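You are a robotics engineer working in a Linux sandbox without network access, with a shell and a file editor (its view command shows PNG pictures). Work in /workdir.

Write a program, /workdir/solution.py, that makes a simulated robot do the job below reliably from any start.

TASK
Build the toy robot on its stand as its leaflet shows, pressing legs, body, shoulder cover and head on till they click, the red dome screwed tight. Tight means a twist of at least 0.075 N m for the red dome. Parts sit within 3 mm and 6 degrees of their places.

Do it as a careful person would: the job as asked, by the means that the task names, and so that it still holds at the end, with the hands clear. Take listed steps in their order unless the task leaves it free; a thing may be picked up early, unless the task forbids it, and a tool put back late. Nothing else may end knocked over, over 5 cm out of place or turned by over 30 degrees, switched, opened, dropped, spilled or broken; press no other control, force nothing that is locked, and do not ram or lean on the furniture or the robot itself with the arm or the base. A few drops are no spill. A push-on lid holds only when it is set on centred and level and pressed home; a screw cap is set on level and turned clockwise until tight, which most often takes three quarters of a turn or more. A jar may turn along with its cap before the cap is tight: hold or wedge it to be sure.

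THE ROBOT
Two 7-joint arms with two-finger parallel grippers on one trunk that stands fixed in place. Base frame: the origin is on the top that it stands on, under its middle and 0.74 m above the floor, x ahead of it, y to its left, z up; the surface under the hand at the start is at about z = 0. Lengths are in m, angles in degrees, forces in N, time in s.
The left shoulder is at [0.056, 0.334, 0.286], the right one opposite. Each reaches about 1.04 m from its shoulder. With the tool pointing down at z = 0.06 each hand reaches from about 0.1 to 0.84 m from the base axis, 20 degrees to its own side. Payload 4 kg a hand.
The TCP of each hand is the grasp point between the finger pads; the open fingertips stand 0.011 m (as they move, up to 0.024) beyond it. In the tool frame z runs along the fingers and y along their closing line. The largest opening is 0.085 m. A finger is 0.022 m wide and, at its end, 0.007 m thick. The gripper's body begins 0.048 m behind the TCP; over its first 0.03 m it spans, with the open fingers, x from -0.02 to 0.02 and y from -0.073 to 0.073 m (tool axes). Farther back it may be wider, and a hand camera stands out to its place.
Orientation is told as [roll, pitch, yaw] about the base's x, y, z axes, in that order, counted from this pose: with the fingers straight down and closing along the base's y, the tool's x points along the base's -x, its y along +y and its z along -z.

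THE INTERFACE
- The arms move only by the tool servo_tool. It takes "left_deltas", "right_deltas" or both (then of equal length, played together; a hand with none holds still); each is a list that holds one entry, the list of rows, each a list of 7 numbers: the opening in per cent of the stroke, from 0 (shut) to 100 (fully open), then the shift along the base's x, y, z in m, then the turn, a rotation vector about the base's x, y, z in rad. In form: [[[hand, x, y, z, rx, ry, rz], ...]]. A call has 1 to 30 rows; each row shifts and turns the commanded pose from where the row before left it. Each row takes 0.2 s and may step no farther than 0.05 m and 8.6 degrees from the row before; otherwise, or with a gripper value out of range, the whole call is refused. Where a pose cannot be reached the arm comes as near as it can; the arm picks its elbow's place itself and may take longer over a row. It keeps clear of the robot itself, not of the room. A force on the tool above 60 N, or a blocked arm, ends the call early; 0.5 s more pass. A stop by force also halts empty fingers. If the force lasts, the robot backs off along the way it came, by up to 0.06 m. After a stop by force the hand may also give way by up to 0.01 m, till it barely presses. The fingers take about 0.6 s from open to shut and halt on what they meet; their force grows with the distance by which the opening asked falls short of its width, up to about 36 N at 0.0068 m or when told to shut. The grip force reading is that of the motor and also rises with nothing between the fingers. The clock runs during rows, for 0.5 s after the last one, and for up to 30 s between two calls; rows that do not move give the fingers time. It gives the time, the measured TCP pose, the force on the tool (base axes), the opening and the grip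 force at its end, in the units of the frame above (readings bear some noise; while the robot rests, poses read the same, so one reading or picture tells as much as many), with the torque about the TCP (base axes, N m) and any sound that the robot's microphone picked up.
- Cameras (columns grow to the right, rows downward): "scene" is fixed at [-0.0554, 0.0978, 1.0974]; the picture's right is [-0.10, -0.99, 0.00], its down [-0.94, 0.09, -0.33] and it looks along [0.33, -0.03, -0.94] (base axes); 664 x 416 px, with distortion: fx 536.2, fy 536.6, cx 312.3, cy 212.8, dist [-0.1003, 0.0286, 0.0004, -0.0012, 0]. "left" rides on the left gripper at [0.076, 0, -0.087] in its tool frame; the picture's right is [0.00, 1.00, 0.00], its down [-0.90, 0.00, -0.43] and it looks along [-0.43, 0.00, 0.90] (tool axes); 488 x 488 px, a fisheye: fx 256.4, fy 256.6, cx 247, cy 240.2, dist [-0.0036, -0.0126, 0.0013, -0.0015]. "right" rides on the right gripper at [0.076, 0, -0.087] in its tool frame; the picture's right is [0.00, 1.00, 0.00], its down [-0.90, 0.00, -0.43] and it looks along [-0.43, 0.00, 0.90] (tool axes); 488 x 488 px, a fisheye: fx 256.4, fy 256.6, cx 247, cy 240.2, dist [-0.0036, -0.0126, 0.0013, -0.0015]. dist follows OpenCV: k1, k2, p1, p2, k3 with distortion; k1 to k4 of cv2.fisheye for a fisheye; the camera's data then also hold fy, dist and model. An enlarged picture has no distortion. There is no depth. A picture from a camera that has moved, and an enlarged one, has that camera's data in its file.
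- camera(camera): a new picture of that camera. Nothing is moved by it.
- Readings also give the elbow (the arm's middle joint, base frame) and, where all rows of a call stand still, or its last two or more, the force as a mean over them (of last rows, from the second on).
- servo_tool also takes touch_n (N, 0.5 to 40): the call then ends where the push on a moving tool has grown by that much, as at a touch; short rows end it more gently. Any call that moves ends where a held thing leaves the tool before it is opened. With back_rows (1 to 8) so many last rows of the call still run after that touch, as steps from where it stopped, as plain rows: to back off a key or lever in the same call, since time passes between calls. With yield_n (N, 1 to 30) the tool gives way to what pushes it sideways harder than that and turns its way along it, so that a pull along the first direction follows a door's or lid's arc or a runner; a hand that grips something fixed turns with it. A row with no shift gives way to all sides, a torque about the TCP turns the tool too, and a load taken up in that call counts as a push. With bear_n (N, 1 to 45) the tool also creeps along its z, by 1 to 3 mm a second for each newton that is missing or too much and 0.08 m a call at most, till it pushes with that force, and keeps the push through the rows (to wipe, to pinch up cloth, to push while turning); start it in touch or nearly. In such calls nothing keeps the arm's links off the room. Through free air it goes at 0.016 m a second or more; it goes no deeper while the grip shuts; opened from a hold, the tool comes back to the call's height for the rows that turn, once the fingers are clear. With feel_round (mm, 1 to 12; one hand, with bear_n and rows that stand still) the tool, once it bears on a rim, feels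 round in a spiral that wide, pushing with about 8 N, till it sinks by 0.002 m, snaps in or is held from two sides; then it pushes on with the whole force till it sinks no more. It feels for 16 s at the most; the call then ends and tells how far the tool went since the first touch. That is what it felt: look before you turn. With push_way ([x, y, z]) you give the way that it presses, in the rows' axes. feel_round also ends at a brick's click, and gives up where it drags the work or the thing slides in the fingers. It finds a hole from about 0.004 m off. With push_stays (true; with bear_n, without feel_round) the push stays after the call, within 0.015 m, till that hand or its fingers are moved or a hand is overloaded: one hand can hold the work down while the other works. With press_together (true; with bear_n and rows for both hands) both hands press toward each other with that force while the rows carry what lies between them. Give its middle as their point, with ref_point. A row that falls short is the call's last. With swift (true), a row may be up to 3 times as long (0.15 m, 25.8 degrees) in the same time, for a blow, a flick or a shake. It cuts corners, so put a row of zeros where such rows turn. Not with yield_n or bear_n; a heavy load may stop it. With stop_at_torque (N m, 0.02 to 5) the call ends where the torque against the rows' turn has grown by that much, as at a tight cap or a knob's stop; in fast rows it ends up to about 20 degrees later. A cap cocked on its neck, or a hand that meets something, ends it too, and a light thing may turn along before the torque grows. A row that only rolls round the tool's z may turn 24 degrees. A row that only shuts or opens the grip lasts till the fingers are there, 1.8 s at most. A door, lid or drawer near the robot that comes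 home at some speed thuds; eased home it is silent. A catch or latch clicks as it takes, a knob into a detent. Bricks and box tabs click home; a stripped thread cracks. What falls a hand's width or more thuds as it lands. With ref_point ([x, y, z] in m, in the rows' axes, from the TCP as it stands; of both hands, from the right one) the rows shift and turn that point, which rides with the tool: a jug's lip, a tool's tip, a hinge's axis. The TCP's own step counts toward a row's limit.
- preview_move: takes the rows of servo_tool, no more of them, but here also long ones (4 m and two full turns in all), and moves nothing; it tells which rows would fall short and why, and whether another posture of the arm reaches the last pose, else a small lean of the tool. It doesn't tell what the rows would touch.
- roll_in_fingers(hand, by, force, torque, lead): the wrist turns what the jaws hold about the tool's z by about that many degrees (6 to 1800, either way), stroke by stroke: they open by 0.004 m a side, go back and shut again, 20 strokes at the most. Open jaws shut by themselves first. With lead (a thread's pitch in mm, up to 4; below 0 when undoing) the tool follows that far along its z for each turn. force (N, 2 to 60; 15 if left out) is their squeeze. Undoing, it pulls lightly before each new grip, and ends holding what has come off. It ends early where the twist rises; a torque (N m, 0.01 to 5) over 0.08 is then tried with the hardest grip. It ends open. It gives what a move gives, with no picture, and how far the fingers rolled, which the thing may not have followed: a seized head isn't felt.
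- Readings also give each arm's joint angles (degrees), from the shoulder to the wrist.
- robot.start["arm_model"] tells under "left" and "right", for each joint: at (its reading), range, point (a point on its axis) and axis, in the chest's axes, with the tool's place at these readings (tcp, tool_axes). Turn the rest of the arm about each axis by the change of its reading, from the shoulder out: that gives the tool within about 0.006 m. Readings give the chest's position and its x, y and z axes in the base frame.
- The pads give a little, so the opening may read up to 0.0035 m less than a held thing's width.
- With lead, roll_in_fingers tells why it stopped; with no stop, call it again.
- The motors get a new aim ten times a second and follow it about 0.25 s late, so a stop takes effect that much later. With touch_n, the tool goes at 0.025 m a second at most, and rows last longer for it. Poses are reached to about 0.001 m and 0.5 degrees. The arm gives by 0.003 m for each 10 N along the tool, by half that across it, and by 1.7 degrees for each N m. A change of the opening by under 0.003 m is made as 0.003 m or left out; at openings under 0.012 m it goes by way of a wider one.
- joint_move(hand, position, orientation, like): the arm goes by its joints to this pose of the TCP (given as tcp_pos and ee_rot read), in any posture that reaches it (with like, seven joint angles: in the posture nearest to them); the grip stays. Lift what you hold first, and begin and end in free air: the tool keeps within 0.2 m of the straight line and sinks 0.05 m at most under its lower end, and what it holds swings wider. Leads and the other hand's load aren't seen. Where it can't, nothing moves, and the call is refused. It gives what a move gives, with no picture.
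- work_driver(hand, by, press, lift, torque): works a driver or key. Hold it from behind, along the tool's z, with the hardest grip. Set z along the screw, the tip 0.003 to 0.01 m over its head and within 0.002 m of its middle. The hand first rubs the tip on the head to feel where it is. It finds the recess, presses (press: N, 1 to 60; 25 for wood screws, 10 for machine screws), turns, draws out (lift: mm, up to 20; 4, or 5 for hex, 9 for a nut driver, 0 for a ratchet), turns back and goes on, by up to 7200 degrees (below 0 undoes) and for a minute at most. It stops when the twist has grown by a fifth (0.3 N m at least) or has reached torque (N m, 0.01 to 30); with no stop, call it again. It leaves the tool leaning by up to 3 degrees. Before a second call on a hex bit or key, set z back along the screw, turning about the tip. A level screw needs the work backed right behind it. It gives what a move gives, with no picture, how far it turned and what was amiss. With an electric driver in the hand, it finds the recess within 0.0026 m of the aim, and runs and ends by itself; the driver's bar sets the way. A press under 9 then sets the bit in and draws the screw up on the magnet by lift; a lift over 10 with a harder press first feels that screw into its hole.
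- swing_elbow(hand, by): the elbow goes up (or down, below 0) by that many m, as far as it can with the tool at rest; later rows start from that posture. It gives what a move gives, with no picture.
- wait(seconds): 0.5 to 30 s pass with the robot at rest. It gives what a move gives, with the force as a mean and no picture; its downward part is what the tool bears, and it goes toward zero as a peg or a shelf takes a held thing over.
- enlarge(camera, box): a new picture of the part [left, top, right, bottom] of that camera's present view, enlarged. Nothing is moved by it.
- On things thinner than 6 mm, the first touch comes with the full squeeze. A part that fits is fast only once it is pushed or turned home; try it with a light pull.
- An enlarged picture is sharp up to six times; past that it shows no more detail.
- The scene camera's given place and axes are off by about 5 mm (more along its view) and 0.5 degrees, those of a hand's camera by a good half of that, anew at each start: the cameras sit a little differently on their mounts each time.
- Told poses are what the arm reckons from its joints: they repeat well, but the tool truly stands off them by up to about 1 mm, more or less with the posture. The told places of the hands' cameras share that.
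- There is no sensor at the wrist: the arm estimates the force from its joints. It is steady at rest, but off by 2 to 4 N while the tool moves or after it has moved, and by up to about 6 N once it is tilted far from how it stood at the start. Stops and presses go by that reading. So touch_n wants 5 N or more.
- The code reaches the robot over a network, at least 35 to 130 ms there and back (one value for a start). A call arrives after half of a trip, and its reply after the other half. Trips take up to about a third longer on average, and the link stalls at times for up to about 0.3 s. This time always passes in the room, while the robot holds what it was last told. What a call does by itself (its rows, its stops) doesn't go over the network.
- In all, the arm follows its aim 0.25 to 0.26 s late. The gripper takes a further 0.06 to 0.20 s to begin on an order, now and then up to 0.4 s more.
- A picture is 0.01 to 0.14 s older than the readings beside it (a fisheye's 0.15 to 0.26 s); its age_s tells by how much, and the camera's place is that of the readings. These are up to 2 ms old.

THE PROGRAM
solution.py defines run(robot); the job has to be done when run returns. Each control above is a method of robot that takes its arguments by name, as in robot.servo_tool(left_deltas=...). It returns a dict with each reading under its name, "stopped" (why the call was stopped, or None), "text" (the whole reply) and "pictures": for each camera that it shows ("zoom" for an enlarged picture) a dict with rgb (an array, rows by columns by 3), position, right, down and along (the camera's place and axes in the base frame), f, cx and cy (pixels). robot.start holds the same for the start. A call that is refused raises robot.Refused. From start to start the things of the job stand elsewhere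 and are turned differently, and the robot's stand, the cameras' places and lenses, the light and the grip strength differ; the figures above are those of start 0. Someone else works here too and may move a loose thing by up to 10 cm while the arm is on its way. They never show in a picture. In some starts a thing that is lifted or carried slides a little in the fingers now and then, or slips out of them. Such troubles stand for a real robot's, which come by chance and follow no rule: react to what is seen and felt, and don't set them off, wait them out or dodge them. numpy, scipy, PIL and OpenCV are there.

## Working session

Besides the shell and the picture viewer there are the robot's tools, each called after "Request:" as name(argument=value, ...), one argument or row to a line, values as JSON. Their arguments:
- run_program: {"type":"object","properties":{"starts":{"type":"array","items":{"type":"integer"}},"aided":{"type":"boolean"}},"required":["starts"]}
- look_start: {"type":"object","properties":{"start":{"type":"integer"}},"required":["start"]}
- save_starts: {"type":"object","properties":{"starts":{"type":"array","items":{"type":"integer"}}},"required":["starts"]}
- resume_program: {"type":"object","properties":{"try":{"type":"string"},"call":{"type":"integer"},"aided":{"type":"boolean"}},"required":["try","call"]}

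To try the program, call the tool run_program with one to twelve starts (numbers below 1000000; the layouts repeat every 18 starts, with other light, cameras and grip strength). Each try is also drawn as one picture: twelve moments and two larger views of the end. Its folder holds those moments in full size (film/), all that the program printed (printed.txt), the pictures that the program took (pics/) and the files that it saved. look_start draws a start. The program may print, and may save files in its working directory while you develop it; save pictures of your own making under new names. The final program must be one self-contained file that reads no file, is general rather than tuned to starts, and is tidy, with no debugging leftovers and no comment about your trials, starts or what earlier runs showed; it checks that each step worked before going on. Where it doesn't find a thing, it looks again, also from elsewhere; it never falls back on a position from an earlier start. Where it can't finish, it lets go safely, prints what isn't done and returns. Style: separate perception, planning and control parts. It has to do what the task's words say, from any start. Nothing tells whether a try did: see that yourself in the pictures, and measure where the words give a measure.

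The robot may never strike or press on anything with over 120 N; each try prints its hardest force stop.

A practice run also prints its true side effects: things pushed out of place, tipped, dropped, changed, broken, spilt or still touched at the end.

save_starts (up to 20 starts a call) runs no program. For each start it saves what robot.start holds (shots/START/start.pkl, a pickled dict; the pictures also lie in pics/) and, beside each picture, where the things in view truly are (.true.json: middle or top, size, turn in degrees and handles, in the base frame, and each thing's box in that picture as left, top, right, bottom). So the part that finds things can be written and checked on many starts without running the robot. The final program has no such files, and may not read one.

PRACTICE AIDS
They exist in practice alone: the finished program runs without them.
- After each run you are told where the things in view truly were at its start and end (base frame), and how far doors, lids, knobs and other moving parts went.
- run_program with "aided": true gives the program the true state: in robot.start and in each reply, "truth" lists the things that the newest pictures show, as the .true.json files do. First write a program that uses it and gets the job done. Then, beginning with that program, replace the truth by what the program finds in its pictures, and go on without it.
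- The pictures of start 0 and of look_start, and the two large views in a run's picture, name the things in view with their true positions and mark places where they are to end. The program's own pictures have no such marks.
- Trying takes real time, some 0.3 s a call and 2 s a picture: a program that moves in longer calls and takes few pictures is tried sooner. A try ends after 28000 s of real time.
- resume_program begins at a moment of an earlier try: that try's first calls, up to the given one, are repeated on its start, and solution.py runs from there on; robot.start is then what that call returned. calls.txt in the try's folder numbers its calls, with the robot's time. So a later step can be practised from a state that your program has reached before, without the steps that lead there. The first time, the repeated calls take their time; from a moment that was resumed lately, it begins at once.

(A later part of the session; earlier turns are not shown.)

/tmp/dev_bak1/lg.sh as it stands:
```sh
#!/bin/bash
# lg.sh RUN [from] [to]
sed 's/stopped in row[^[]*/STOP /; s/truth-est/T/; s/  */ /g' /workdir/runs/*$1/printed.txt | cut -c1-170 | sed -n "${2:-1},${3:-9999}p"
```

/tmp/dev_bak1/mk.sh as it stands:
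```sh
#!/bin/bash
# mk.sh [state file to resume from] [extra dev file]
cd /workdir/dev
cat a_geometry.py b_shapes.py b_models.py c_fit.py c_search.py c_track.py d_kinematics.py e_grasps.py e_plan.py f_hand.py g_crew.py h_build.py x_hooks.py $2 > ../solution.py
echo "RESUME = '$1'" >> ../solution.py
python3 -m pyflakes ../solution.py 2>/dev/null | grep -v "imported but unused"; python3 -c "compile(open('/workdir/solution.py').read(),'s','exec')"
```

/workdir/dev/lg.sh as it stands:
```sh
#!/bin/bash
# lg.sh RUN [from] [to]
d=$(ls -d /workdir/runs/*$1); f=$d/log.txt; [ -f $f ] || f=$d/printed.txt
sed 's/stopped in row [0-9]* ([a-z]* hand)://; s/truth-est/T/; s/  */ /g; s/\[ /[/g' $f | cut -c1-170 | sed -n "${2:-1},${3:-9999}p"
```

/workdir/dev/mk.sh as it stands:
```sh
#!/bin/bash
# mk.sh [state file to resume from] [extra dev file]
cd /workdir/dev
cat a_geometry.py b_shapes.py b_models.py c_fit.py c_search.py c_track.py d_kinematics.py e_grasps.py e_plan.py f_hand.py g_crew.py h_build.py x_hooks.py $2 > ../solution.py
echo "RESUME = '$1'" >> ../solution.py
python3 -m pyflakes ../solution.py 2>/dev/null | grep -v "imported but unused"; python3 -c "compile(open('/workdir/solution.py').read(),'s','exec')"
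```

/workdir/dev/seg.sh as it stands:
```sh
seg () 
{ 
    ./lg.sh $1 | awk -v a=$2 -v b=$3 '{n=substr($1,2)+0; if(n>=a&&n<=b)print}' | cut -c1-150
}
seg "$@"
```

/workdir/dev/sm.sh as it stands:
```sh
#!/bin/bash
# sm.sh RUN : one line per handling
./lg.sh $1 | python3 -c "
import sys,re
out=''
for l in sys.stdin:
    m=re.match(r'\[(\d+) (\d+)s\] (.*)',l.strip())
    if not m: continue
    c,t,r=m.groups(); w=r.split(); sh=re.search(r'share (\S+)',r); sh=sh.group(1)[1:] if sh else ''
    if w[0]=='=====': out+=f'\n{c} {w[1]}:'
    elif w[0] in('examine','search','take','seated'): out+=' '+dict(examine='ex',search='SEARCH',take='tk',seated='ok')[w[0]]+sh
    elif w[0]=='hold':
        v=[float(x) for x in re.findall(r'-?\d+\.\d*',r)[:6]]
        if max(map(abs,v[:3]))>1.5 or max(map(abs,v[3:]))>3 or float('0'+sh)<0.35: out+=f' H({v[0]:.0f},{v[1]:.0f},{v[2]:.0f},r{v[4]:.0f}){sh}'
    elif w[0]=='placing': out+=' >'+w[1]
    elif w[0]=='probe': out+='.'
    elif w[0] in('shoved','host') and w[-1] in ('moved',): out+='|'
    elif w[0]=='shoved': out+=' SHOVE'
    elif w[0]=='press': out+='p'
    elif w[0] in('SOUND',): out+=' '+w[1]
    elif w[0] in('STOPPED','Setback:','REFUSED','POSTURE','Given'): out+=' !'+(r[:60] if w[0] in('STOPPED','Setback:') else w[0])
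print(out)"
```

```bash
cd /workdir/dev; ./sm.sh 029_start26 | tail -8; ./mk.sh /workdir/runs/029_start26/state_1591.pkl; head -3 ../runs/029_start26/calls.txt; wc -l ../runs/029_start26/calls.txt
```

```text
1429 arm: ex.61 tk.59 >body... ok.57
1502 collar: ex.73 tk.68 >cover. ok.61
1561 head: ex.65 tk.68 !STOPPED stopped (left hand): the held thing left the tool; t !Setback: the head slipped out of the fingers !Setback: the left arm was stopped on its way
1591 head: SEARCH.63 ex.57 tk.61 >cover.|...| thud >table H(-2,-1,7,r10).61 !Setback: the head slid in the fingers >table !Setback: the cover is not where it should be
1728 head: ex.18 SEARCH.07 SEARCH.02 SEARCH.03 !Setback: the stand was not found
1908 head: ex.18 SEARCH.03 SEARCH.01 SEARCH.04 !Setback: the stand was not found
2087 head: ex.18 SEARCH.07 !POSTURE !POSTURE SEARCH.05 SEARCH.04 !Setback: the stand was not found
2260 head: ex.18 SEARCH.03 SEARCH.01 SEARCH.06 !Setback: the stand was not found !Given
1 1.8 s joint_move
2 3.0 s joint_move
3 4.1 s wait
2443 ../runs/029_start26/calls.txt
```

Request:
resume_program(
  try="029_start26",
  call=1591,
  aided=true,
)

```text
start 26: the program ran to its end; ended at 4484 s after 1239 calls; force stops 1, the hardest at 60 N; side effects: none; picture: runs/030_start26/film.png
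truly, at the start (base frame, m): robot stand middle [0.286, 0.49, 0.009], turned 11.0 degrees; robot foot middle [0.065, 0.651, 0.012], turned -44.0 degrees; robot foot middle [0.163, 0.711, 0.021], turned -46.0 degrees; robot hip block middle [0.395, 0.648, 0.022], turned 45.0 degrees; green battery middle [0.402, 0.812, 0.025], turned -29.0 degrees; green battery middle [0.36, 0.72, 0.034], turned -161.0 degrees; robot chest panel middle [0.119, 0.841, 0.009], turned -84.0 degrees; robot arm middle [0.321, 0.185, 0.02], turned 148.0 degrees; robot arm middle [0.264, 0.222, 0.02], turned -82.0 degrees; robot collar middle [0.389, 0.258, 0.014], turned -137.0 degrees; robot antenna middle [0.36, 0.326, 0.037], turned -89.0 degrees; robot antenna middle [0.327, 0.255, 0.037], turned -89.0 degrees; robot leg middle [0.31, 0.603, 0.014], turned -90.0 degrees; robot leg middle [0.263, 0.735, 0.02], turned 40.0 degrees; robot body middle [0.331, 0.846, 0.037], turned 120.0 degrees; robot shoulder cover middle [0.139, 0.501, 0.021], turned -110.0 degrees
truly, at the end (base frame, m): robot stand middle [0.287, 0.49, 0.009], turned 11.0 degrees; robot foot middle [0.262, 0.485, 0.024], turned 11.0 degrees; robot foot middle [0.312, 0.494, 0.024], turned 11.0 degrees; robot hip block middle [0.286, 0.498, 0.09], turned -170.0 degrees; green battery middle [0.267, 0.501, 0.145], turned 178.0 degrees; green battery middle [0.302, 0.509, 0.145], turned -113.0 degrees; robot chest panel middle [0.293, 0.464, 0.129], turned 11.0 degrees; robot arm middle [0.339, 0.508, 0.117], turned 11.0 degrees; robot arm middle [0.233, 0.487, 0.117], turned -169.0 degrees; robot collar middle [0.289, 0.481, 0.161], turned 161.0 degrees; robot antenna middle [0.326, 0.255, 0.037], turned -89.0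 degrees; robot leg middle [0.31, 0.502, 0.056], turned 11.0 degrees; robot leg middle [0.261, 0.493, 0.056], turned 100.0 degrees; robot body middle [0.287, 0.495, 0.129], turned 11.0 degrees; robot shoulder cover middle [0.359, 0.396, 0.021], turned 42.0 degrees; robot head middle [0.346, 0.77, 0.033], turned -151.0 degrees
Setback: the head slid in the fingers
Setback: the head slid in the fingers
Setback: the cover is not where it should be
Setback: no collar was found that can be gripped
Setback: no collar was found that can be gripped
Setback: no collar was found that can be gripped
Setback: no collar was found that can be gripped
Setback: no collar was found that can be gripped
Given up: the collar could not be fitted
Not done: collar, head, dome, antenna
END cpu 188 foot(-0,-0,-0 t0 y0) foot(0,-1,-0 t0 y0) leg(-0,-1,-0 t0 y0) leg(0,-0,-0 t0 y-1) hip(1,0,-0 t0 y-1) body(1,-0,-0 t0 y0) battery(-0,-0,-0 t0) battery(1,1,-0 t0) panel(1,-0,-0 t2 y0) cover(53,-114,-156 t149 y31) arm(-1,-0,-0 t3 y0) arm(2,-1,-0 t3 y0) collar(0,-17,-20 t0) head(111,256,-177 t0 y18) antenna(15,-246,-203 t0)
```

```bash
cd /workdir/dev; ./sm.sh 030_start26; ./lg.sh 030_start26 1 90
```

```text
1591 head: !REFUSED !REFUSED SEARCH.20 thud ex.24 SEARCH.56 ex.61 tk.65 >table
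1744 head: ex.61 tk.67 >cover >table H(2,1,1,r-2).68 H(-1,-0,-3,r-8).65 !Setback: the head slid in the fingers >table H(-0,-0,2,r8).70 !Setback: the head slid in the fingers >table !Setback: the cover is not where it should be
1820 head: ex.38 ok.56 ok.55 ok.15
1855 collar: ex.37 SEARCH.17 ex.13 SEARCH.37 ex.29 SEARCH.39 ex.20 !Setback: no collar was found that can be gripped
2057 collar: SEARCH.20 ex.07 !POSTURE !POSTURE SEARCH.37 ex.20 SEARCH.39 ex.22 !Setback: no collar was found that can be gripped
2256 collar: SEARCH.20 ex.13 SEARCH.32 ex.28 SEARCH.32 ex.23 !Setback: no collar was found that can be gripped
2449 collar: SEARCH.20 ex.12 SEARCH.30 ex.30 SEARCH.35 ex.21 !Setback: no collar was found that can be gripped
2643 collar: SEARCH.08 SEARCH.35 ex.23 SEARCH.29 ex.20 !Setback: no collar was found that can be gripped !Given
[1591 0s] ===== head cpu 1
[1591 0s] REFUSED [-14. 20. 4. 112. -12. 92. -11.] [-86. 20. -112. 120. 16. 75. 146.] [0.25 0.3 0.26] it found no way there; nothing moved
[1592 2555s] trace [-0.62 -0.41 -0.33] [3. -0. 4. 0. -0. -0. 1.]
[1593 2557s] trace [0.42 0.33 0.92] [5. -0. 7. 0. -1. 1. 3.]
[1594 2559s] trace [0.12 -0.15 -0.26] [9. -1. 11. 0. -1. 1. 3.]
[1595 2560s] trace [-0.93 -0.43 0.44] [11. -1. 14. 1. -2. 1. 5.]
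[1596 2562s] trace [0.95 -0. -0.88] [14. -2. 18. 0. -3. 1. 7.]
[1597 2564s] trace [0.03 -0.94 0.77] [17. -3. 22. 1. -4. 1. 8.]
[1598 2566s] trace [-0.28 0.38 -1.01] [20. -4. 26. 1. -4. 1. 9.]
[1598 2566s] REFUSED [-20. 16. -13. 116. -6. 86. 55.] [-86. 20. -112. 120. 16. 75. 146.] [0.25 0.3 0.26] it found no way there; nothing moved
[1599 2568s] trace [-0.11 -0.69 -0.16] [4. -0. 5. -0. -1. 0. 1.]
[1600 2570s] trace [-0.15 0.62 0.48] [8. -1. 10. 0. -1. 0. 3.]
[1601 2571s] trace [0.64 0.19 -0.17] [12. -2. 15. 0. -2. 0. 6.]
[1602 2573s] trace [-0.37 -0.47 -0.22] [16. -3. 20. 0. -3. 0. 7.]
[1603 2575s] trace [-0.06 -0.24 -0.09] [20. -4. 25. 1. -4. 0. 9.]
[1616 2593s] search head 174 2 [78.99 110.51 -3.21] [-133.66 70.84 -5.68] share 0.20 T [-39.64 -110.36 234.48] tilt 52 yaw -90.0
[1617 2600s] SOUND thud
[1625 2623s] examine head 175 2 [4.63 9.97 0.67] [-48.48 9.63 1.27] share 0.24 T [-71.27 -127.33 7.82] tilt 90 yaw -93.0
[1699 2710s] search head 176 11 [-72.43 -126.77 8.85] [-51.72 52.57 -89.95] share 0.56 T [1.16 -0.57 -1.03] tilt 90 yaw -93.0
[1709 2734s] examine head 177 2 [0.11 0.1 -0.94] [0.6 0.51 -0.32] share 0.61 T [1.05 -0.66 -0.09] tilt 90 yaw -93.0
[1725 2766s] take head 178 3 [0.94 -0.25 0.27] [0.22 -0.46 -0.19] share 0.65 T [0.11 -0.42 -0.37] tilt 90 yaw -93.0 right tilt 0 w 56
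[1730 2774s] gripped 0.056 0.056 [0.39 0.75 -0.81] [-0.14 0.34 -0.3 ]
[1732 2775s] hold head 179 [-0.04 -0.2 -0.05] [0.1 -0.14 -0.01] share 0.61 T [0.19 0.17 -0.41] tilt 90 yaw -93.0
[1735 2785s] placing table [450. 203.99 21. ] drop 0 tilt 1
[1737 2786s] hold head 180 [0.24 0.34 0.17] [-0.01 -0.27 -0.01] share 0.62 T [-0.74 0.07 0.35] tilt 90 yaw 0.0
[1740 2790s] hold head 181 [0. -0.03 -0.02] [-0.21 -0.06 -0.09] share 0.68 T [-0.15 -0.13 -0.57] tilt 90 yaw 0.0
[1742 2793s] put down [-0.14 0.22 0.35] [-2.4 0.2 5. ]
[1744 2796s] ===== head cpu 22
[1752 2810s] examine head 182 2 [-0.36 0.34 -0.13] [-0.13 -0.14 -0.45] share 0.61 T [-0.64 -0.08 0.13] tilt 90 yaw 0.0
[1768 2840s] take head 183 3 [-0.82 -0.38 0.45] [0.12 -0.19 -0.08] share 0.67 T [0.18 0.3 -0.32] tilt 90 yaw 0.0 left tilt 45 w 56
[1773 2848s] gripped 0.056 0.056 [-0.29 0.34 0.26] [0.38 -0.09 -0.21]
[1775 2849s] hold head 184 [0.08 -0.81 0.06] [-0.18 1.03 -0.1 ] share 0.66 T [0.68 0.21 -0.34] tilt 90 yaw 0.0
[1778 2861s] placing cover [285.46 497.59 186.83] drop 0 tilt 46
[1780 2862s] hold head 185 [0.21 0.28 0.14] [0.04 0.92 0.07] share 0.62 T [0.92 -0.36 -0.56] tilt 1 yaw 11.0
[1788 2870s] host cover 186 2 [-0.56 2.05 -0.17] [-0.06 -0.46 -0.66] share 0.19 T [74.09 -103.69 -156.66] tilt 149 yaw 42.0
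[1793 2881s] placing table [345. 768.94 9. ] drop 0 tilt 47
[1795 2882s] hold head 187 [1.66 1.13 1.47] [0.57 -2.2 -0.29] share 0.68 T [-0.21 0.71 0.13] tilt 4 yaw -150.0
[1798 2886s] rival [0.56 44.97] [0.66 52.04] 1.41 0.83 4.3
[1798 2886s] hold head 188 [-1.13 -0.3 -2.65] [0.18 -7.88 -0.34] share 0.65 T [-0.28 2.28 -2.99] tilt 1 yaw -150.0
[1799 2887s] Setback: the head slid in the fingers
[1802 2893s] placing table [270. 933.94 0. ] drop 0 tilt 37
[1804 2894s] hold head 189 [0.67 -0.03 0.58] [-0.86 0.06 0.51] share 0.68 T [-0.14 2.21 -2.54] tilt 6 yaw -150.0
[1807 2897s] rival [0.53 42.01] [0.65 66.28] 1.30 0.58 3.5
[1807 2897s] hold head 190 [-0.14 -0.36 2.35] [0.21 7.51 -0.01] share 0.70 T [-0.05 0.45 -0.11] tilt 7 yaw -150.0
[1808 2898s] Setback: the head slid in the fingers
[1811 2904s] placing table [345. 768.94 9. ] drop 0 tilt 45
[1813 2905s] hold head 191 [0.15 0.66 0.14] [-0.04 0.1 -0.2 ] share 0.75 T [0.48 0.36 -0.81] tilt 1 yaw -150.0
[1816 2908s] hold head 192 [-0.37 -0.05 -0.29] [-0.19 -1.44 -0.33] share 0.67 T [0.37 0.59 -0.97] tilt 1 yaw -150.0
[1818 2912s] put down [0.16 0.56 0.55] [0.4 -1.7 -1.6]
[1820 2915s] Setback: the cover is not where it should be
[1820 2915s] ===== head cpu 33
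[1828 2932s] examine toy 193 2 [-0.31 0.21 -0. ] [0. -0. -0.3] share 0.38
[1837 2952s] seated arm 194 2 [-0.8 0.65 -0.95] [0.01 -0.13 -0.97] share 0.56 T [0.45 -0.8 -0.04] tilt 3 yaw -169.0
[1846 2969s] seated arm 195 2 [-0.54 -0.62 -0.72] [0.34 0.01 -3.06] share 0.55 T [0.62 -0.33 -0.36] tilt 3 yaw 11.0
[1855 2985s] seated collar 196 2 [0.85 -1.6 0.13] [8.89 -0.06 0.09] share 0.15 T [3.23 -15.94 -21.32] tilt 0 yaw 161.0
[1855 2985s] ===== collar cpu 39
[1864 3002s] examine collar 197 2 [7.21 -43.97 17.89] [19.75 -13.51 37.31] share 0.37 T [-3.13 26.42 -39.07] tilt 0 yaw 161.0
[1877 3027s] search collar 198 2 [-20.24 18.08 0.43] [94.99 -102.62 -63.67] share 0.17 T [17.11 8.34 -39.5 ] tilt 0 yaw 161.0
[1884 3047s] examine collar 199 2 [0.83 0.65 -2.56] [-141.99 -96.15 39.54] share 0.13 T [16.28 7.69 -36.94] tilt 0 yaw 161.0
[1955 3150s] search collar 200 11 [109.98 486.99 -179.15] [-80.46 -7.08 100.94] share 0.37 T [-93.7 -479.3 142.21] tilt 0 yaw 161.0
[1962 3172s] examine collar 201 2 [-17.46 4.87 23.73] [-3.49 -16.39 -9.51] share 0.29 T [-76.23 -484.18 118.48] tilt 0 yaw 161.0
[2048 3269s] search collar 202 13 [-50.77 -4.38 -12.15] [21.72 2.49 -74.46] share 0.39 T [-25.46 -479.8 130.63] tilt 0 yaw 161.0
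[2057 3290s] examine collar 203 2 [33.95 30.56 15.38] [24.54 -48.1 26.68] share 0.20 T [-59.41 -510.36 115.25] tilt 0 yaw 161.0
[2057 3290s] Setback: no collar was found that can be gripped
[2057 3290s] ===== collar cpu 72
[2069 3314s] search collar 204 2 [64.33 -97.67 -164.33] [92.36 -28.14 92.1 ] share 0.20 T [-60.25 80.13 143.14] tilt 0 yaw 161.0
[2078 3346s] examine collar 205 2 [2.49 0.58 -0.95] [-13.28 36.28 174.71] share 0.07 T [-62.74 79.55 144.1 ] tilt 0 yaw 161.0
[2133 3437s] POSTURE OFF [-8. -1. 26. 116. -4. 59. 36.] [-34. -0. 0. 115. -5. 59. 36.]
[2134 3439s] POSTURE OFF [-8. -1. 26. 116. -4. 59. 36.] [-34. -0. 0. 115. -5. 59. 36.]
[2153 3451s] search collar 206 11 [32.48 552.46 25.94] [34.78 15.39 168.49] share 0.37 T [-95.22 -472.91 118.16] tilt 0 yaw 161.0
[2161 3477s] examine collar 207 2 [30.16 15.02 -0.51] [-25.53 3.03 -20.27] share 0.20 T [-125.38 -487.93 118.66] tilt 0 yaw 161.0
[2248 3578s] search collar 208 13 [-27.58 19.2 -22.62] [-0.49 2.76 -118.52] share 0.39 T [-97.8 -507.13 141.28] tilt 0 yaw 161.0
[2256 3600s] examine collar 209 2 [-2.39 -4.84 12.53] [4.72 7.08 -6.2 ] share 0.22 T [-95.42 -502.29 128.75] tilt 0 yaw 161.0
[2256 3600s] Setback: no collar was found that can be gripped
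[2256 3600s] ===== collar cpu 101
[2268 3621s] search collar 210 2 [64.69 -97.3 -163.85] [-26.34 -98.4 -50.01] share 0.20 T [-60.61 79.75 142.67] tilt 0 yaw 161.0
[2277 3653s] examine collar 211 2 [-0.73 19.86 41.5 ] [-9.79 -11. -1.04] share 0.13 T [-59.88 59.89 101.17] tilt 0 yaw 161.0
[2350 3752s] search collar 212 11 [-19.87 599.96 -38.64] [37.06 7.51 -174.4 ] share 0.32 T [-40.01 -540.08 139.81] tilt 0 yaw 161.0
[2357 3778s] examine collar 213 2 [2.48 -0.2 3.38] [-25.95 4.17 8.05] share 0.28 T [-42.49 -539.87 136.42] tilt 0 yaw 161.0
[2442 3904s] search collar 214 13 [50.09 -60.12 -5.19] [16.93 -17.27 148.95] share 0.32 T [-92.57 -479.75 141.62] tilt 0 yaw 161.0
[2449 3926s] examine collar 215 2 [18.71 14.86 14.6 ] [3.13 -28.75 20.59] share 0.23 T [-111.28 -494.61 127.02] tilt 0 yaw 161.0
[2449 3926s] Setback: no collar was found that can be gripped
[2449 3926s] ===== collar cpu 130
[2461 3949s] search collar 216 2 [64.26 -97.79 -164.5 ] [-33.36 -94.96 -43.77] share 0.20 T [-60.19 80.25 143.32] tilt 0 yaw 161.0
[2470 3980s] examine collar 217 2 [-1.04 16.13 36.11] [13.12 -36.84 8.04] share 0.12 T [-59.15 64.12 107.21] tilt 0 yaw 161.0
[2543 4065s] search collar 218 11 [36.77 542.03 -25.3 ] [17.48 27.74 -22.19] share 0.30 T [-95.92 -477.91 132.51] tilt 0 yaw 161.0
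[2550 4086s] examine collar 219 2 [0.39 1.07 -11.27] [-12.08 7.99 -3.41] share 0.30 T [-96.31 -478.98 143.78] tilt 0 yaw 161.0
[2636 4183s] search collar 220 13 [-108.14 83.83 3.77] [2.56 8.91 46.46] share 0.35 T [11.83 -562.81 140.01] tilt 0 yaw 161.0
[2643 4207s] examine collar 221 2 [5.35 17.21 45.39] [2.29 -6.98 -2.53] share 0.21 T [6.48 -580.02 94.62] tilt 0 yaw 161.0
[2643 4207s] Setback: no collar was found that can be gripped
```

View /workdir/runs/030_start26/film.png

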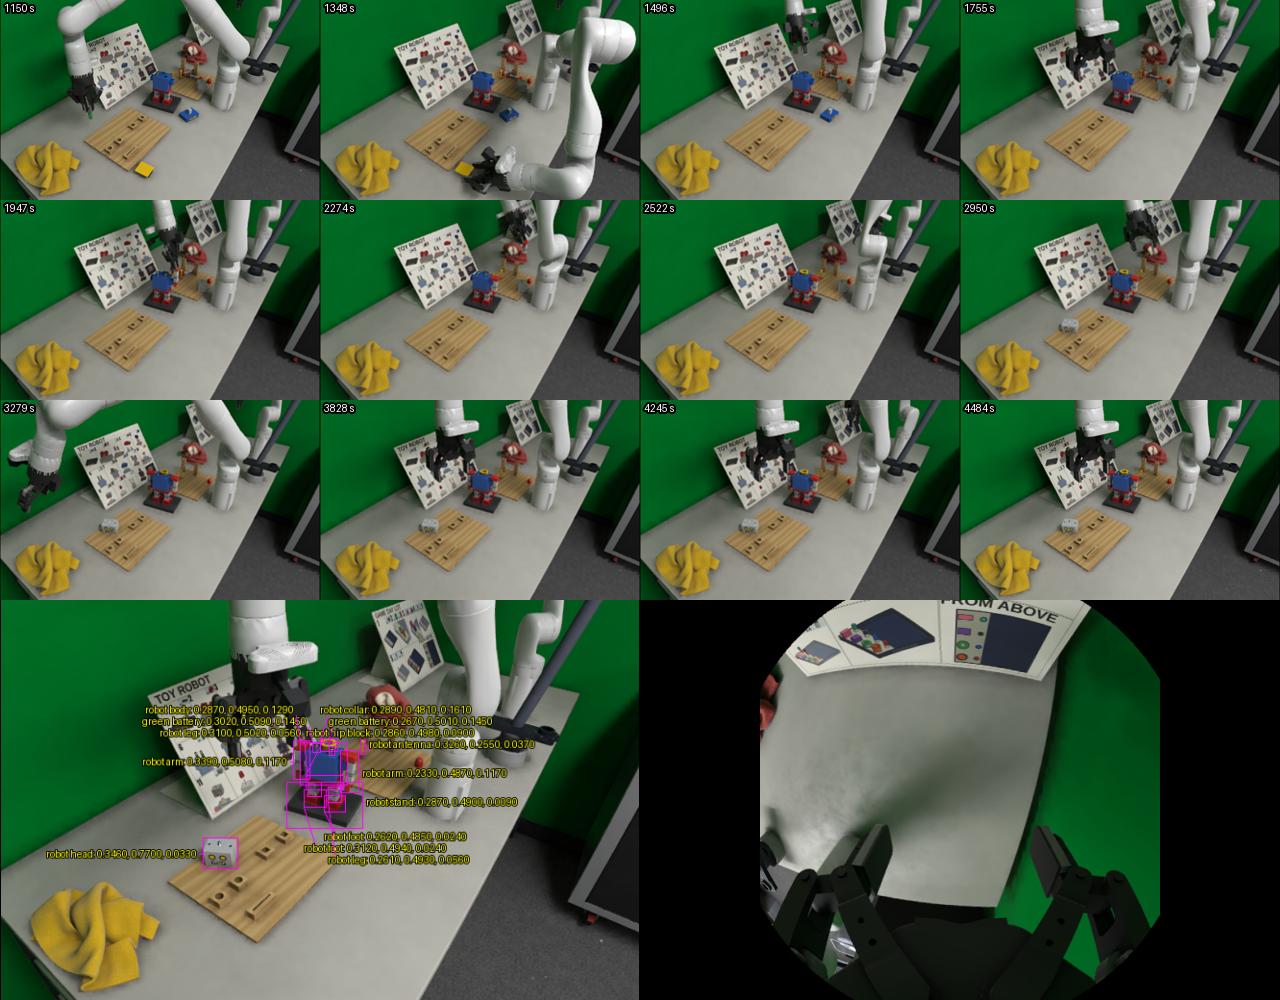

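```bash
cd /workdir/dev; ./seg.sh 029_start26 1560 1640; sed -n 1584,1622p ../runs/030_start26/calls.txt | tr '\n' ';'; echo; sed -n 1584,1622p ../runs/029_start26/calls.txt | tr '\n' ';'; python3 dv.py 030_start26 174,175 4 450; ls ../runs/030_start26/film | head -20
```

```text
[1561 2481s] seated collar 170 3 [-0.28 0.74 0.35] [0.24 0.32 -0.01] share 0.61 T [0.82 0.67 -1.18] tilt 0 yaw 157.0
[1561 2481s] ===== head cpu 109
[1569 2509s] examine head 171 2 [-0.47 0.65 -0.21] [0.09 -0.13 -0.3 ] share 0.65
[1581 2534s] take head 172 3 [0.83 0.27 0.16] [0.09 0.29 -0.12] share 0.68 left tilt 45 w 56
[1586 2542s] gripped 0.056 0.056 [0.4 0.06 -0.32] [0.15 0.18 -0.25]
[1589 2545s] hold head 173 [0. -0.6 0.01] [-0.21 0.07 0.27] share 0.73
[1590 2547s] STOPPED stopped (left hand): the held thing left the tool; the commanded pose is now the measured one 0.0095
[1591 2548s] Setback: the head slipped out of the fingers
[1591 2548s] Setback: the left arm was stopped on its way
[1591 2548s] ===== head cpu 116
[1603 2568s] search head 174 2 [9.89 18.27 5.36] [-30.2 86.42 -23.82] share 0.63
[1611 2596s] examine head 175 2 [0.32 0.08 0.02] [-0.73 0.45 -0.12] share 0.57
[1623 2611s] take head 176 3 [0.45 0.15 0.59] [0.89 -0.44 0.06] share 0.61 left tilt 46 w 56
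[1628 2618s] gripped 0.056 0.056 [0.2 -0.22 -0.22] [0.12 -0.19 -0.09]
[1631 2622s] hold head 177 [0.1 0.47 0.1 ] [0.06 0.8 0.01] share 0.60
[1633 2633s] placing cover [285.46 497.59 186.83] drop 0 tilt 46
[1635 2634s] hold head 178 [0.46 0.32 0.45] [-0.05 0.06 0.03] share 0.45
1584 2543.0 s servo_tool;1585 2544.5 s servo_tool;1586 2545.9 s servo_tool;1587 2548.2 s servo_tool;1588 2549.3 s wait;1589 2549.4 s enlarge;1590 2551.9 s joint_move;1591 2553.1 s wait;1592 2555.0 s servo_tool;1593 2556.9 s servo_tool;1594 2558.7 s servo_tool;1595 2560.5 s servo_tool;1596 2562.3 s servo_tool;1597 2564.1 s servo_tool;1598 2565.9 s servo_tool;1599 2567.8 s servo_tool;1600 2569.6 s servo_tool;1601 2571.4 s servo_tool;1602 2573.2 s servo_tool;1603 2575.0 s servo_tool;1604 2577.1 s joint_move;1605 2580.8 s joint_move;1606 2581.9 s wait;1607 2582.0 s enlarge;1608 2582.1 s enlarge;1609 2582.2 s enlarge;1610 2582.4 s enlarge;1611 2591.8 s joint_move;1612 2592.9 s wait;1613 2593.1 s enlarge;1614 2593.2 s enlarge;1615 2593.3 s enlarge;1616 2593.4 s enlarge;1617 2599.7 s servo_tool;1618 2607.4 s joint_move;1619 2608.6 s joint_move;1620 2609.7 s wait;1621 2609.8 s enlarge;1622 2613.0 s joint_move;
1584 2538.6 s servo_tool;1585 2540.0 s servo_tool;1586 2541.5 s servo_tool;1587 2543.7 s servo_tool;1588 2544.8 s wait;1589 2544.9 s enlarge;1590 2546.8 s joint_move;1591 2547.9 s wait;1592 2556.2 s joint_move;1593 2557.3 s wait;1594 2557.4 s enlarge;1595 2557.6 s enlarge;1596 2557.7 s enlarge;1597 2557.8 s enlarge;1598 2567.2 s joint_move;1599 2568.3 s wait;1600 2568.4 s enlarge;1601 2568.6 s enlarge;1602 2568.7 s enlarge;1603 2568.8 s enlarge;1604 2572.2 s servo_tool;1605 2579.8 s joint_move;1606 2580.9 s wait;1607 2580.9 s enlarge;1608 2592.9 s joint_move;1609 2594.4 s joint_move;1610 2595.5 s wait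;1611 2595.6 s enlarge;1612 2601.7 s joint_move;1613 2602.9 s joint_move;1614 2604.4 s servo_tool;1615 2605.5 s wait;1616 2605.6 s enlarge;1617 2606.8 s servo_tool;1618 2607.8 s servo_tool;1619 2608.9 s wait;1620 2609.0 s enlarge;1621 2610.0 s servo_tool;1622 2611.1 s wait;00_1150s.png
01_1348s.png
02_1496s.png
03_1755s.png
04_1947s.png
05_2274s.png
06_2522s.png
07_2950s.png
08_3279s.png
09_3828s.png
10_4245s.png
11_4484s.png
```

View /workdir/pics/m.png

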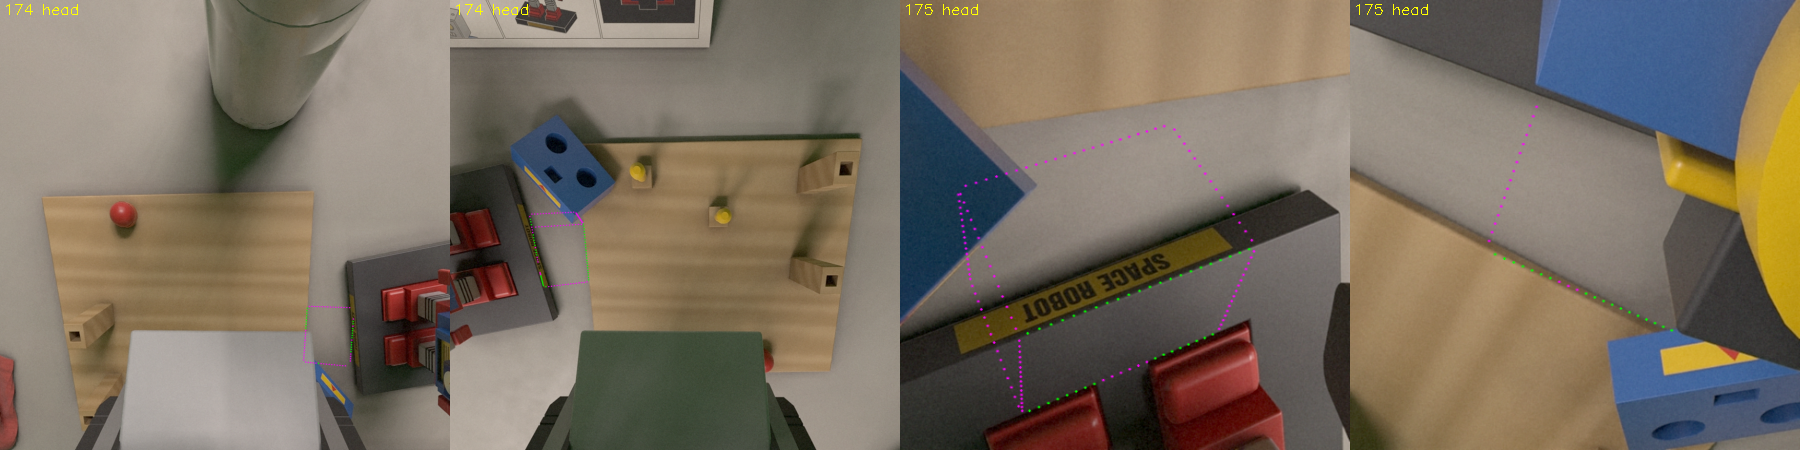

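```bash
cd /workdir/dev; ./mk.sh
```

```text
(no output)
```

Request:
run_program(
  starts=[26,29,30,32,35,3],
  aided=true,
)

```text
start 26: the program ran to its end; ended at 3281 s after 2012 calls; force stops 0; side effects: none; picture: runs/031_start26/film.png
truly, at the start (base frame, m): robot stand middle [0.286, 0.49, 0.009], turned 11.0 degrees; robot foot middle [0.065, 0.651, 0.012], turned -44.0 degrees; robot foot middle [0.163, 0.711, 0.021], turned -46.0 degrees; robot hip block middle [0.395, 0.648, 0.022], turned 45.0 degrees; green battery middle [0.402, 0.812, 0.025], turned -29.0 degrees; green battery middle [0.36, 0.72, 0.034], turned -161.0 degrees; robot chest panel middle [0.119, 0.841, 0.009], turned -84.0 degrees; robot arm middle [0.321, 0.185, 0.02], turned 148.0 degrees; robot arm middle [0.264, 0.222, 0.02], turned -82.0 degrees; robot collar middle [0.389, 0.258, 0.014], turned -137.0 degrees; robot antenna middle [0.36, 0.326, 0.037], turned -89.0 degrees; robot antenna middle [0.327, 0.255, 0.037], turned -89.0 degrees; robot leg middle [0.31, 0.603, 0.014], turned -90.0 degrees; robot leg middle [0.263, 0.735, 0.02], turned 40.0 degrees; robot body middle [0.331, 0.846, 0.037], turned 120.0 degrees; robot shoulder cover middle [0.139, 0.501, 0.021], turned -110.0 degrees
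truly, at the end (base frame, m): robot stand middle [0.287, 0.49, 0.009], turned 11.0 degrees; robot foot middle [0.262, 0.485, 0.024], turned 11.0 degrees; robot foot middle [0.311, 0.494, 0.024], turned 11.0 degrees; robot hip block middle [0.285, 0.498, 0.09], turned -169.0 degrees; green battery middle [0.267, 0.501, 0.145], turned 83.0 degrees; green battery middle [0.301, 0.508, 0.145], turned 46.0 degrees; robot chest panel middle [0.293, 0.464, 0.129], turned 11.0 degrees; robot arm middle [0.232, 0.487, 0.117], turned -169.0 degrees; robot arm middle [0.338, 0.509, 0.117], turned 12.0 degrees; robot collar middle [0.285, 0.497, 0.181], turned 148.0 degrees; robot antenna middle [0.264, 0.494, 0.24], turned 26.0 degrees; robot antenna middle [0.306, 0.502, 0.24], turned -21.0 degrees; robot leg middle [0.31, 0.502, 0.056], turned 11.0 degrees; robot leg middle [0.26, 0.493, 0.056], turned 101.0 degrees; robot body middle [0.286, 0.495, 0.129], turned 11.0 degrees; robot shoulder cover middle [0.285, 0.498, 0.177], turned 12.0 degrees
Setback: the body slid in the fingers
Setback: the arm slid in the fingers
Setback: the arm does not go in
Setback: the arm slipped out of the fingers
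END cpu 264 foot(-0,-0,-0 t0 y0) foot(-1,-1,-0 t0 y0) leg(-0,-1,-0 t0 y0) leg(-1,0,-0 t0 y0) hip(-0,0,-0 t0 y0) body(-0,0,-0 t0 y0) battery(-0,-0,-0 t0) battery(-0,-0,-0 t0) panel(1,-0,-0 t2 y0) cover(-0,0,-0 t0 y1) arm(1,-0,-0 t3 y0) arm(-2,1,-0 t3 y1) collar(-1,-1,-0 t0) antenna(-0,0,-0 t0) antenna(-1,0,-0 t1)

start 29: the program ran to its end; ended at 3069 s after 1905 calls; force stops 0; side effects: none; picture: runs/031_start29/film.png
truly, at the start (base frame, m): robot stand middle [0.329, 0.544, 0.009], turned 12.0 degrees; robot foot middle [0.259, 0.655, 0.019], turned -126.0 degrees; robot foot middle [0.189, 0.759, 0.017], turned 73.0 degrees; robot hip block middle [0.458, 0.677, 0.02], turned 176.0 degrees; green battery middle [0.302, 0.758, 0.034], turned -93.0 degrees; green battery middle [0.477, 0.797, 0.007], turned -90.0 degrees; robot chest panel middle [0.161, 0.88, 0.009], turned 116.0 degrees; robot arm middle [0.342, 0.176, 0.017], turned -9.0 degrees; robot arm middle [0.387, 0.462, 0.011], turned -88.0 degrees; robot collar middle [0.214, 0.307, 0.014], turned 67.0 degrees; robot antenna middle [0.41, 0.375, 0.037], turned -90.0 degrees; robot antenna middle [0.375, 0.305, 0.037], turned -90.0 degrees; robot leg middle [0.345, 0.644, 0.011], turned -84.0 degrees; robot leg middle [0.267, 0.816, 0.02], turned 20.0 degrees; robot body middle [0.429, 0.934, 0.033], turned 40.0 degrees; robot shoulder cover middle [0.25, 0.385, 0.03], turned -90.0 degrees
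truly, at the end (base frame, m): robot stand middle [0.329, 0.544, 0.009], turned 12.0 degrees; robot foot middle [0.353, 0.548, 0.024], turned 11.0 degrees; robot foot middle [0.304, 0.539, 0.024], turned 12.0 degrees; robot hip block middle [0.327, 0.551, 0.09], turned 12.0 degrees; green battery middle [0.309, 0.554, 0.145], turned -122.0 degrees; green battery middle [0.343, 0.561, 0.145], turned -79.0 degrees; robot chest panel middle [0.334, 0.517, 0.129], turned 12.0 degrees; robot arm middle [0.38, 0.562, 0.117], turned 12.0 degrees; robot arm middle [0.274, 0.54, 0.117], turned -168.0 degrees; robot collar middle [0.327, 0.551, 0.181], turned 145.0 degrees; robot antenna middle [0.347, 0.555, 0.24], turned -155.0 degrees; robot antenna middle [0.305, 0.547, 0.24], turned 62.0 degrees; robot leg middle [0.302, 0.546, 0.056], turned -169.0 degrees; robot leg middle [0.352, 0.556, 0.056], turned 101.0 degrees; robot body middle [0.328, 0.548, 0.129], turned 12.0 degrees; robot shoulder cover middle [0.327, 0.551, 0.177], turned 12.0 degrees
Setback: the body slid in the fingers
Setback: the hip is not where it should be
Setback: the panel slid in the fingers
Setback: the cover slipped out of the fingers
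Setback: the cover slid in the fingers
Setback: the dome cannot be put anywhere
Setback: the dome cannot be put anywhere
Setback: the dome cannot be put anywhere
Setback: the dome slid in the fingers
END cpu 228 foot(-1,-1,0 t0 y-1) foot(-0,0,0 t0 y0) leg(-1,-0,0 t0 y-1) leg(-0,-1,0 t0 y-1) hip(-1,-1,0 t0 y0) body(-0,-1,0 t0 y0) battery(0,-1,0 t0) battery(-0,-1,0 t0) panel(-1,-1,0 t2 y0) cover(-1,-1,0 t0 y0) arm(-2,-1,0 t2 y0) arm(1,-0,0 t3 y0) collar(-1,-1,0 t0) antenna(-2,-1,0 t1) antenna(-1,-0,0 t1)

start 30: the program ran to its end; ended at 3172 s after 2188 calls; force stops 0; side effects: none; picture: runs/031_start30/film.png
truly, at the start (base frame, m): robot stand middle [0.362, 0.55, 0.009], turned -152.0 degrees; robot foot middle [0.284, 0.698, 0.021], turned -35.0 degrees; robot foot middle [0.183, 0.795, 0.017], turned -51.0 degrees; robot hip block middle [0.384, 0.712, 0.023], turned 109.0 degrees; green battery middle [0.46, 0.798, 0.025], turned 53.0 degrees; green battery middle [0.289, 0.754, 0.034], turned 116.0 degrees; robot chest panel middle [0.218, 0.956, 0.006], turned 26.0 degrees; robot arm middle [0.442, 0.161, 0.013], turned 126.0 degrees; robot arm middle [0.329, 0.276, 0.02], turned 53.0 degrees; robot collar middle [0.217, 0.269, 0.014], turned -111.0 degrees; robot antenna middle [0.41, 0.375, 0.037], turned -90.0 degrees; robot antenna middle [0.375, 0.305, 0.037], turned -90.0 degrees; robot leg middle [0.456, 0.715, 0.015], turned 0.0 degrees; robot leg middle [0.326, 0.797, 0.02], turned 18.0 degrees; robot body middle [0.458, 0.905, 0.033], turned 39.0 degrees; robot shoulder cover middle [0.199, 0.412, 0.028], turned 58.0 degrees
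truly, at the end (base frame, m): robot stand middle [0.362, 0.55, 0.009], turned -152.0 degrees; robot foot middle [0.384, 0.562, 0.024], turned -152.0 degrees; robot foot middle [0.34, 0.538, 0.024], turned -153.0 degrees; robot hip block middle [0.365, 0.543, 0.09], turned 28.0 degrees; green battery middle [0.353, 0.53, 0.145], turned 118.0 degrees; green battery middle [0.384, 0.546, 0.145], turned 113.0 degrees; robot chest panel middle [0.349, 0.574, 0.129], turned -152.0 degrees; robot arm middle [0.413, 0.569, 0.117], turned 29.0 degrees; robot arm middle [0.317, 0.518, 0.117], turned -150.0 degrees; robot collar middle [0.366, 0.544, 0.181], turned 133.0 degrees; robot antenna middle [0.384, 0.553, 0.24], turned -66.0 degrees; robot antenna middle [0.346, 0.533, 0.24], turned 66.0 degrees; robot leg middle [0.388, 0.555, 0.056], turned -61.0 degrees; robot leg middle [0.344, 0.531, 0.056], turned 116.0 degrees; robot body middle [0.364, 0.546, 0.129], turned -152.0 degrees; robot shoulder cover middle [0.365, 0.543, 0.177], turned -152.0 degrees
Setback: the body slid in the fingers
Setback: the body slipped out of the fingers
Setback: the body slid in the fingers
Setback: the collar slipped out of the fingers
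Setback: the antenna slipped out of the fingers
END cpu 268 foot(-0,-0,-0 t0 y0) foot(0,0,-0 t0 y-1) leg(-0,-0,-0 t0 y1) leg(-0,0,-0 t0 y-2) hip(1,-0,-0 t0 y0) body(0,-1,-0 t0 y0) battery(-0,-2,-0 t0) battery(-0,-1,-0 t0) panel(0,-1,-0 t2 y0) cover(1,-0,-0 t0 y0) arm(1,-1,-0 t2 y1) arm(-0,-1,-0 t1 y2) collar(-1,-1,-0 t0) antenna(1,-0,-0 t1) antenna(0,-1,-0 t1)

start 32: the program ran to its end; ended at 1361 s after 885 calls; force stops 0; side effects: none; picture: runs/031_start32/film.png
truly, at the start (base frame, m): robot stand middle [0.229, -0.01, 0.009], turned -24.0 degrees; robot foot middle [0.19, 0.109, 0.021], turned 96.0 degrees; robot foot middle [0.408, 0.327, 0.012], turned -175.0 degrees; robot hip block middle [0.395, 0.164, 0.022], turned -33.0 degrees; green battery middle [0.216, 0.224, 0.034], turned -38.0 degrees; green battery middle [0.173, 0.215, 0.034], turned 95.0 degrees; robot chest panel middle [0.229, 0.337, 0.019], turned 156.0 degrees; robot arm middle [0.188, -0.284, 0.02], turned 20.0 degrees; robot arm middle [0.34, -0.422, 0.011], turned 124.0 degrees; robot collar middle [0.289, -0.15, 0.014], turned 41.0 degrees; robot antenna middle [0.36, -0.175, 0.037], turned -90.0 degrees; robot antenna middle [0.325, -0.245, 0.037], turned -90.0 degrees; robot leg middle [0.296, 0.156, 0.02], turned -178.0 degrees; robot leg middle [0.413, 0.081, 0.011], turned -65.0 degrees; robot body middle [0.337, 0.292, 0.044], turned -89.0 degrees; robot shoulder cover middle [0.198, -0.146, 0.03], turned -1.0 degrees
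truly, at the end (base frame, m): robot stand middle [0.229, -0.01, 0.009], turned -24.0 degrees; robot foot middle [0.251, -0.02, 0.024], turned -24.0 degrees; robot foot middle [0.205, 0.0, 0.024], turned -24.0 degrees; robot hip block middle [0.231, -0.003, 0.09], turned -24.0 degrees; green battery middle [0.25, -0.003, 0.145], turned 158.0 degrees; green battery middle [0.217, 0.01, 0.145], turned -20.0 degrees; robot chest panel middle [0.25, -0.106, 0.013], turned 60.0 degrees; robot arm middle [0.188, -0.284, 0.02], turned 20.0 degrees; robot arm middle [0.34, -0.422, 0.011], turned 124.0 degrees; robot collar middle [0.289, -0.15, 0.014], turned 41.0 degrees; robot antenna middle [0.36, -0.175, 0.037], turned -90.0 degrees; robot antenna middle [0.325, -0.245, 0.037], turned -90.0 degrees; robot leg middle [0.209, 0.007, 0.056], turned -25.0 degrees; robot leg middle [0.255, -0.013, 0.056], turned -23.0 degrees; robot body middle [0.23, -0.006, 0.129], turned -24.0 degrees; robot shoulder cover middle [0.198, -0.147, 0.03], turned -2.0 degrees
Setback: the panel does not sit in its place
Setback: the panel is no longer where it was
Setback: no panel was found that can be gripped
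Setback: no panel was found that can be gripped
Setback: no panel was found that can be gripped
Setback: no panel was found that can be gripped
Given up: the panel could not be fitted
Not done: panel, cover, arm, collar, head, dome, antenna
END cpu 149 foot(-1,-0,-0 t0 y0) foot(-1,-1,-0 t0 y0) leg(-0,-1,-0 t0 y-1) leg(-0,-0,-0 t0 y1) hip(-1,-1,-0 t0 y0) body(-1,-1,-0 t0 y0) battery(-1,-0,-0 t0) battery(-2,-2,-0 t0) panel(58,-53,-116 t76 y-6) cover(27,-146,-147 t0 y22) arm(19,-275,-97 t92 y44) arm(214,-339,-106 t92 y-32) collar(112,-111,-167 t0) antenna(165,-105,-203 t0) antenna(162,-184,-203 t0)

start 35: the program ran to its end; ended at 3839 s after 2620 calls; force stops 0; side effects: none; picture: runs/031_start35/film.png
truly, at the start (base frame, m): robot stand middle [0.226, 0.021, 0.009], turned 96.0 degrees; robot foot middle [0.2, 0.145, 0.021], turned -90.0 degrees; robot foot middle [0.146, 0.201, 0.018], turned 108.0 degrees; robot hip block middle [0.323, 0.219, 0.023], turned -53.0 degrees; green battery middle [0.262, 0.279, 0.034], turned -15.0 degrees; green battery middle [0.206, 0.215, 0.034], turned -60.0 degrees; robot chest panel middle [0.236, 0.315, 0.018], turned 13.0 degrees; robot arm middle [0.248, -0.298, 0.02], turned -13.0 degrees; robot arm middle [0.262, -0.225, 0.02], turned -41.0 degrees; robot collar middle [0.342, -0.12, 0.014], turned -71.0 degrees; robot antenna middle [0.36, -0.175, 0.037], turned -90.0 degrees; robot antenna middle [0.325, -0.245, 0.037], turned -90.0 degrees; robot leg middle [0.136, 0.267, 0.012], turned -161.0 degrees; robot leg middle [0.408, 0.162, 0.011], turned -11.0 degrees; robot body middle [0.4, 0.337, 0.034], turned 126.0 degrees; robot shoulder cover middle [0.212, -0.11, 0.03], turned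 111.0 degrees
truly, at the end (base frame, m): robot stand middle [0.226, 0.021, 0.009], turned 96.0 degrees; robot foot middle [0.225, 0.043, 0.034], turned 115.0 degrees; robot foot middle [0.228, -0.004, 0.024], turned 96.0 degrees; robot hip block middle [0.334, -0.08, 0.073], turned -172.0 degrees; green battery middle [0.392, -0.079, 0.06], turned 30.0 degrees; green battery middle [0.375, -0.081, 0.029], turned -61.0 degrees; robot chest panel middle [0.45, -0.016, 0.006], turned 33.0 degrees; robot arm middle [0.276, -0.088, 0.016], turned 2.0 degrees; robot collar middle [0.334, -0.13, 0.014], turned -99.0 degrees; robot antenna middle [0.361, -0.17, 0.037], turned -90.0 degrees; robot antenna middle [0.326, -0.239, 0.037], turned -87.0 degrees; robot leg middle [0.22, -0.005, 0.056], turned -174.0 degrees; robot leg middle [0.237, 0.016, 0.048], turned 36.0 degrees; robot body middle [0.367, -0.072, 0.054], turned 8.0 degrees; robot shoulder cover middle [0.409, -0.07, 0.03], turned 7.0 degrees; robot head middle [0.418, -0.131, 0.029], turned -32.0 degrees
Setback: the leg is stuck
Setback: the arm slid in the fingers
Setback: the arm cannot be put anywhere
Setback: the arm cannot be put anywhere
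Setback: the arm cannot be put anywhere
Setback: the arm slid in the fingers
Setback: the arm slid in the fingers
Setback: the arm slid in the fingers
Setback: the arm slipped out of the fingers
Setback: the body is not where it should be
Setback: the stand was not found
Setback: the stand was not found
Given up: the arm could not be fitted
Not done: arm, collar, head, dome, antenna
END cpu 318 foot(-3,-1,10 t65 y19) foot(-0,1,0 t0 y0) leg(-0,1,0 t0 y0) leg(19,-18,-8 t65 y30) hip(-112,-105,-17 t119 y2) body(-107,-136,-75 t119 y2) battery(-99,-170,-85 t119) battery(-100,-153,-116 t119) panel(-60,-192,-123 t63 y27) cover(-110,-180,-147 t119 y1) arm(-48,-203,-107 t76 y28) arm(-58,-46,-101 t88 y-4) collar(-161,-100,-167 t0) antenna(-182,-122,-203 t0) antenna(-247,-80,-203 t0)

start 3: the program ran to its end; ended at 1990 s after 1319 calls; force stops 0; side effects: none; picture: runs/031_start3/film.png
truly, at the start (base frame, m): robot stand middle [0.231, 0.547, 0.009], turned -19.0 degrees; robot foot middle [0.246, 0.667, 0.021], turned 4.0 degrees; robot foot middle [0.195, 0.811, 0.018], turned -66.0 degrees; robot hip block middle [0.406, 0.668, 0.023], turned 75.0 degrees; green battery middle [0.464, 0.838, 0.025], turned -10.0 degrees; green battery middle [0.187, 0.742, 0.025], turned -101.0 degrees; robot chest panel middle [0.166, 0.887, 0.009], turned 28.0 degrees; robot arm middle [0.343, 0.258, 0.02], turned 99.0 degrees; robot arm middle [0.435, 0.434, 0.017], turned -126.0 degrees; robot collar middle [0.465, 0.178, 0.005], turned -98.0 degrees; robot antenna middle [0.41, 0.375, 0.037], turned -90.0 degrees; robot antenna middle [0.375, 0.305, 0.037], turned -90.0 degrees; robot leg middle [0.301, 0.797, 0.02], turned 23.0 degrees; robot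 leg middle [0.367, 0.753, 0.02], turned 53.0 degrees; robot body middle [0.459, 0.932, 0.033], turned 41.0 degrees; robot shoulder cover middle [0.246, 0.413, 0.03], turned -136.0 degrees
truly, at the end (base frame, m): robot stand middle [0.231, 0.547, 0.009], turned -19.0 degrees; robot foot middle [0.207, 0.555, 0.024], turned -19.0 degrees; robot foot middle [0.255, 0.538, 0.024], turned -19.0 degrees; robot hip block middle [0.411, 0.672, 0.075], turned -164.0 degrees; green battery middle [0.404, 0.609, 0.025], turned 12.0 degrees; green battery middle [0.187, 0.742, 0.025], turned -101.0 degrees; robot chest panel middle [0.166, 0.887, 0.009], turned 28.0 degrees; robot arm middle [0.343, 0.258, 0.02], turned 99.0 degrees; robot arm middle [0.435, 0.434, 0.017], turned -126.0 degrees; robot collar middle [0.465, 0.178, 0.005], turned -98.0 degrees; robot antenna middle [0.41, 0.375, 0.037], turned -90.0 degrees; robot antenna middle [0.375, 0.305, 0.037], turned -90.0 degrees; robot leg middle [0.257, 0.546, 0.056], turned 72.0 degrees; robot leg middle [0.209, 0.562, 0.056], turned -18.0 degrees; robot body middle [0.412, 0.669, 0.036], turned -164.0 degrees; robot shoulder cover middle [0.246, 0.413, 0.03], turned -136.0 degrees
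Setback: the body is not where it should be
Setback: the stand was not found
Setback: the stand was not found
Setback: the stand was not found
Setback: the stand was not found
Given up: the battery could not be fitted
Not done: battery, panel, cover, arm, collar, head, dome, antenna
END cpu 171 foot(-0,-0,0 t0 y0) foot(1,-1,0 t0 y0) leg(-0,-0,0 t0 y1) leg(-1,-1,0 t0 y1) hip(129,169,-15 t180 y35) body(131,169,-93 t180 y35) battery(126,100,-120 t0) battery(-88,155,-120 t0) panel(-172,327,-120 t90 y-43) cover(58,-130,-147 t0 y-27) arm(145,-245,-97 t92 y28) arm(174,-48,-100 t95 y-17) collar(341,-281,-176 t0) antenna(204,-112,-203 t0) antenna(193,-190,-203 t0)
```

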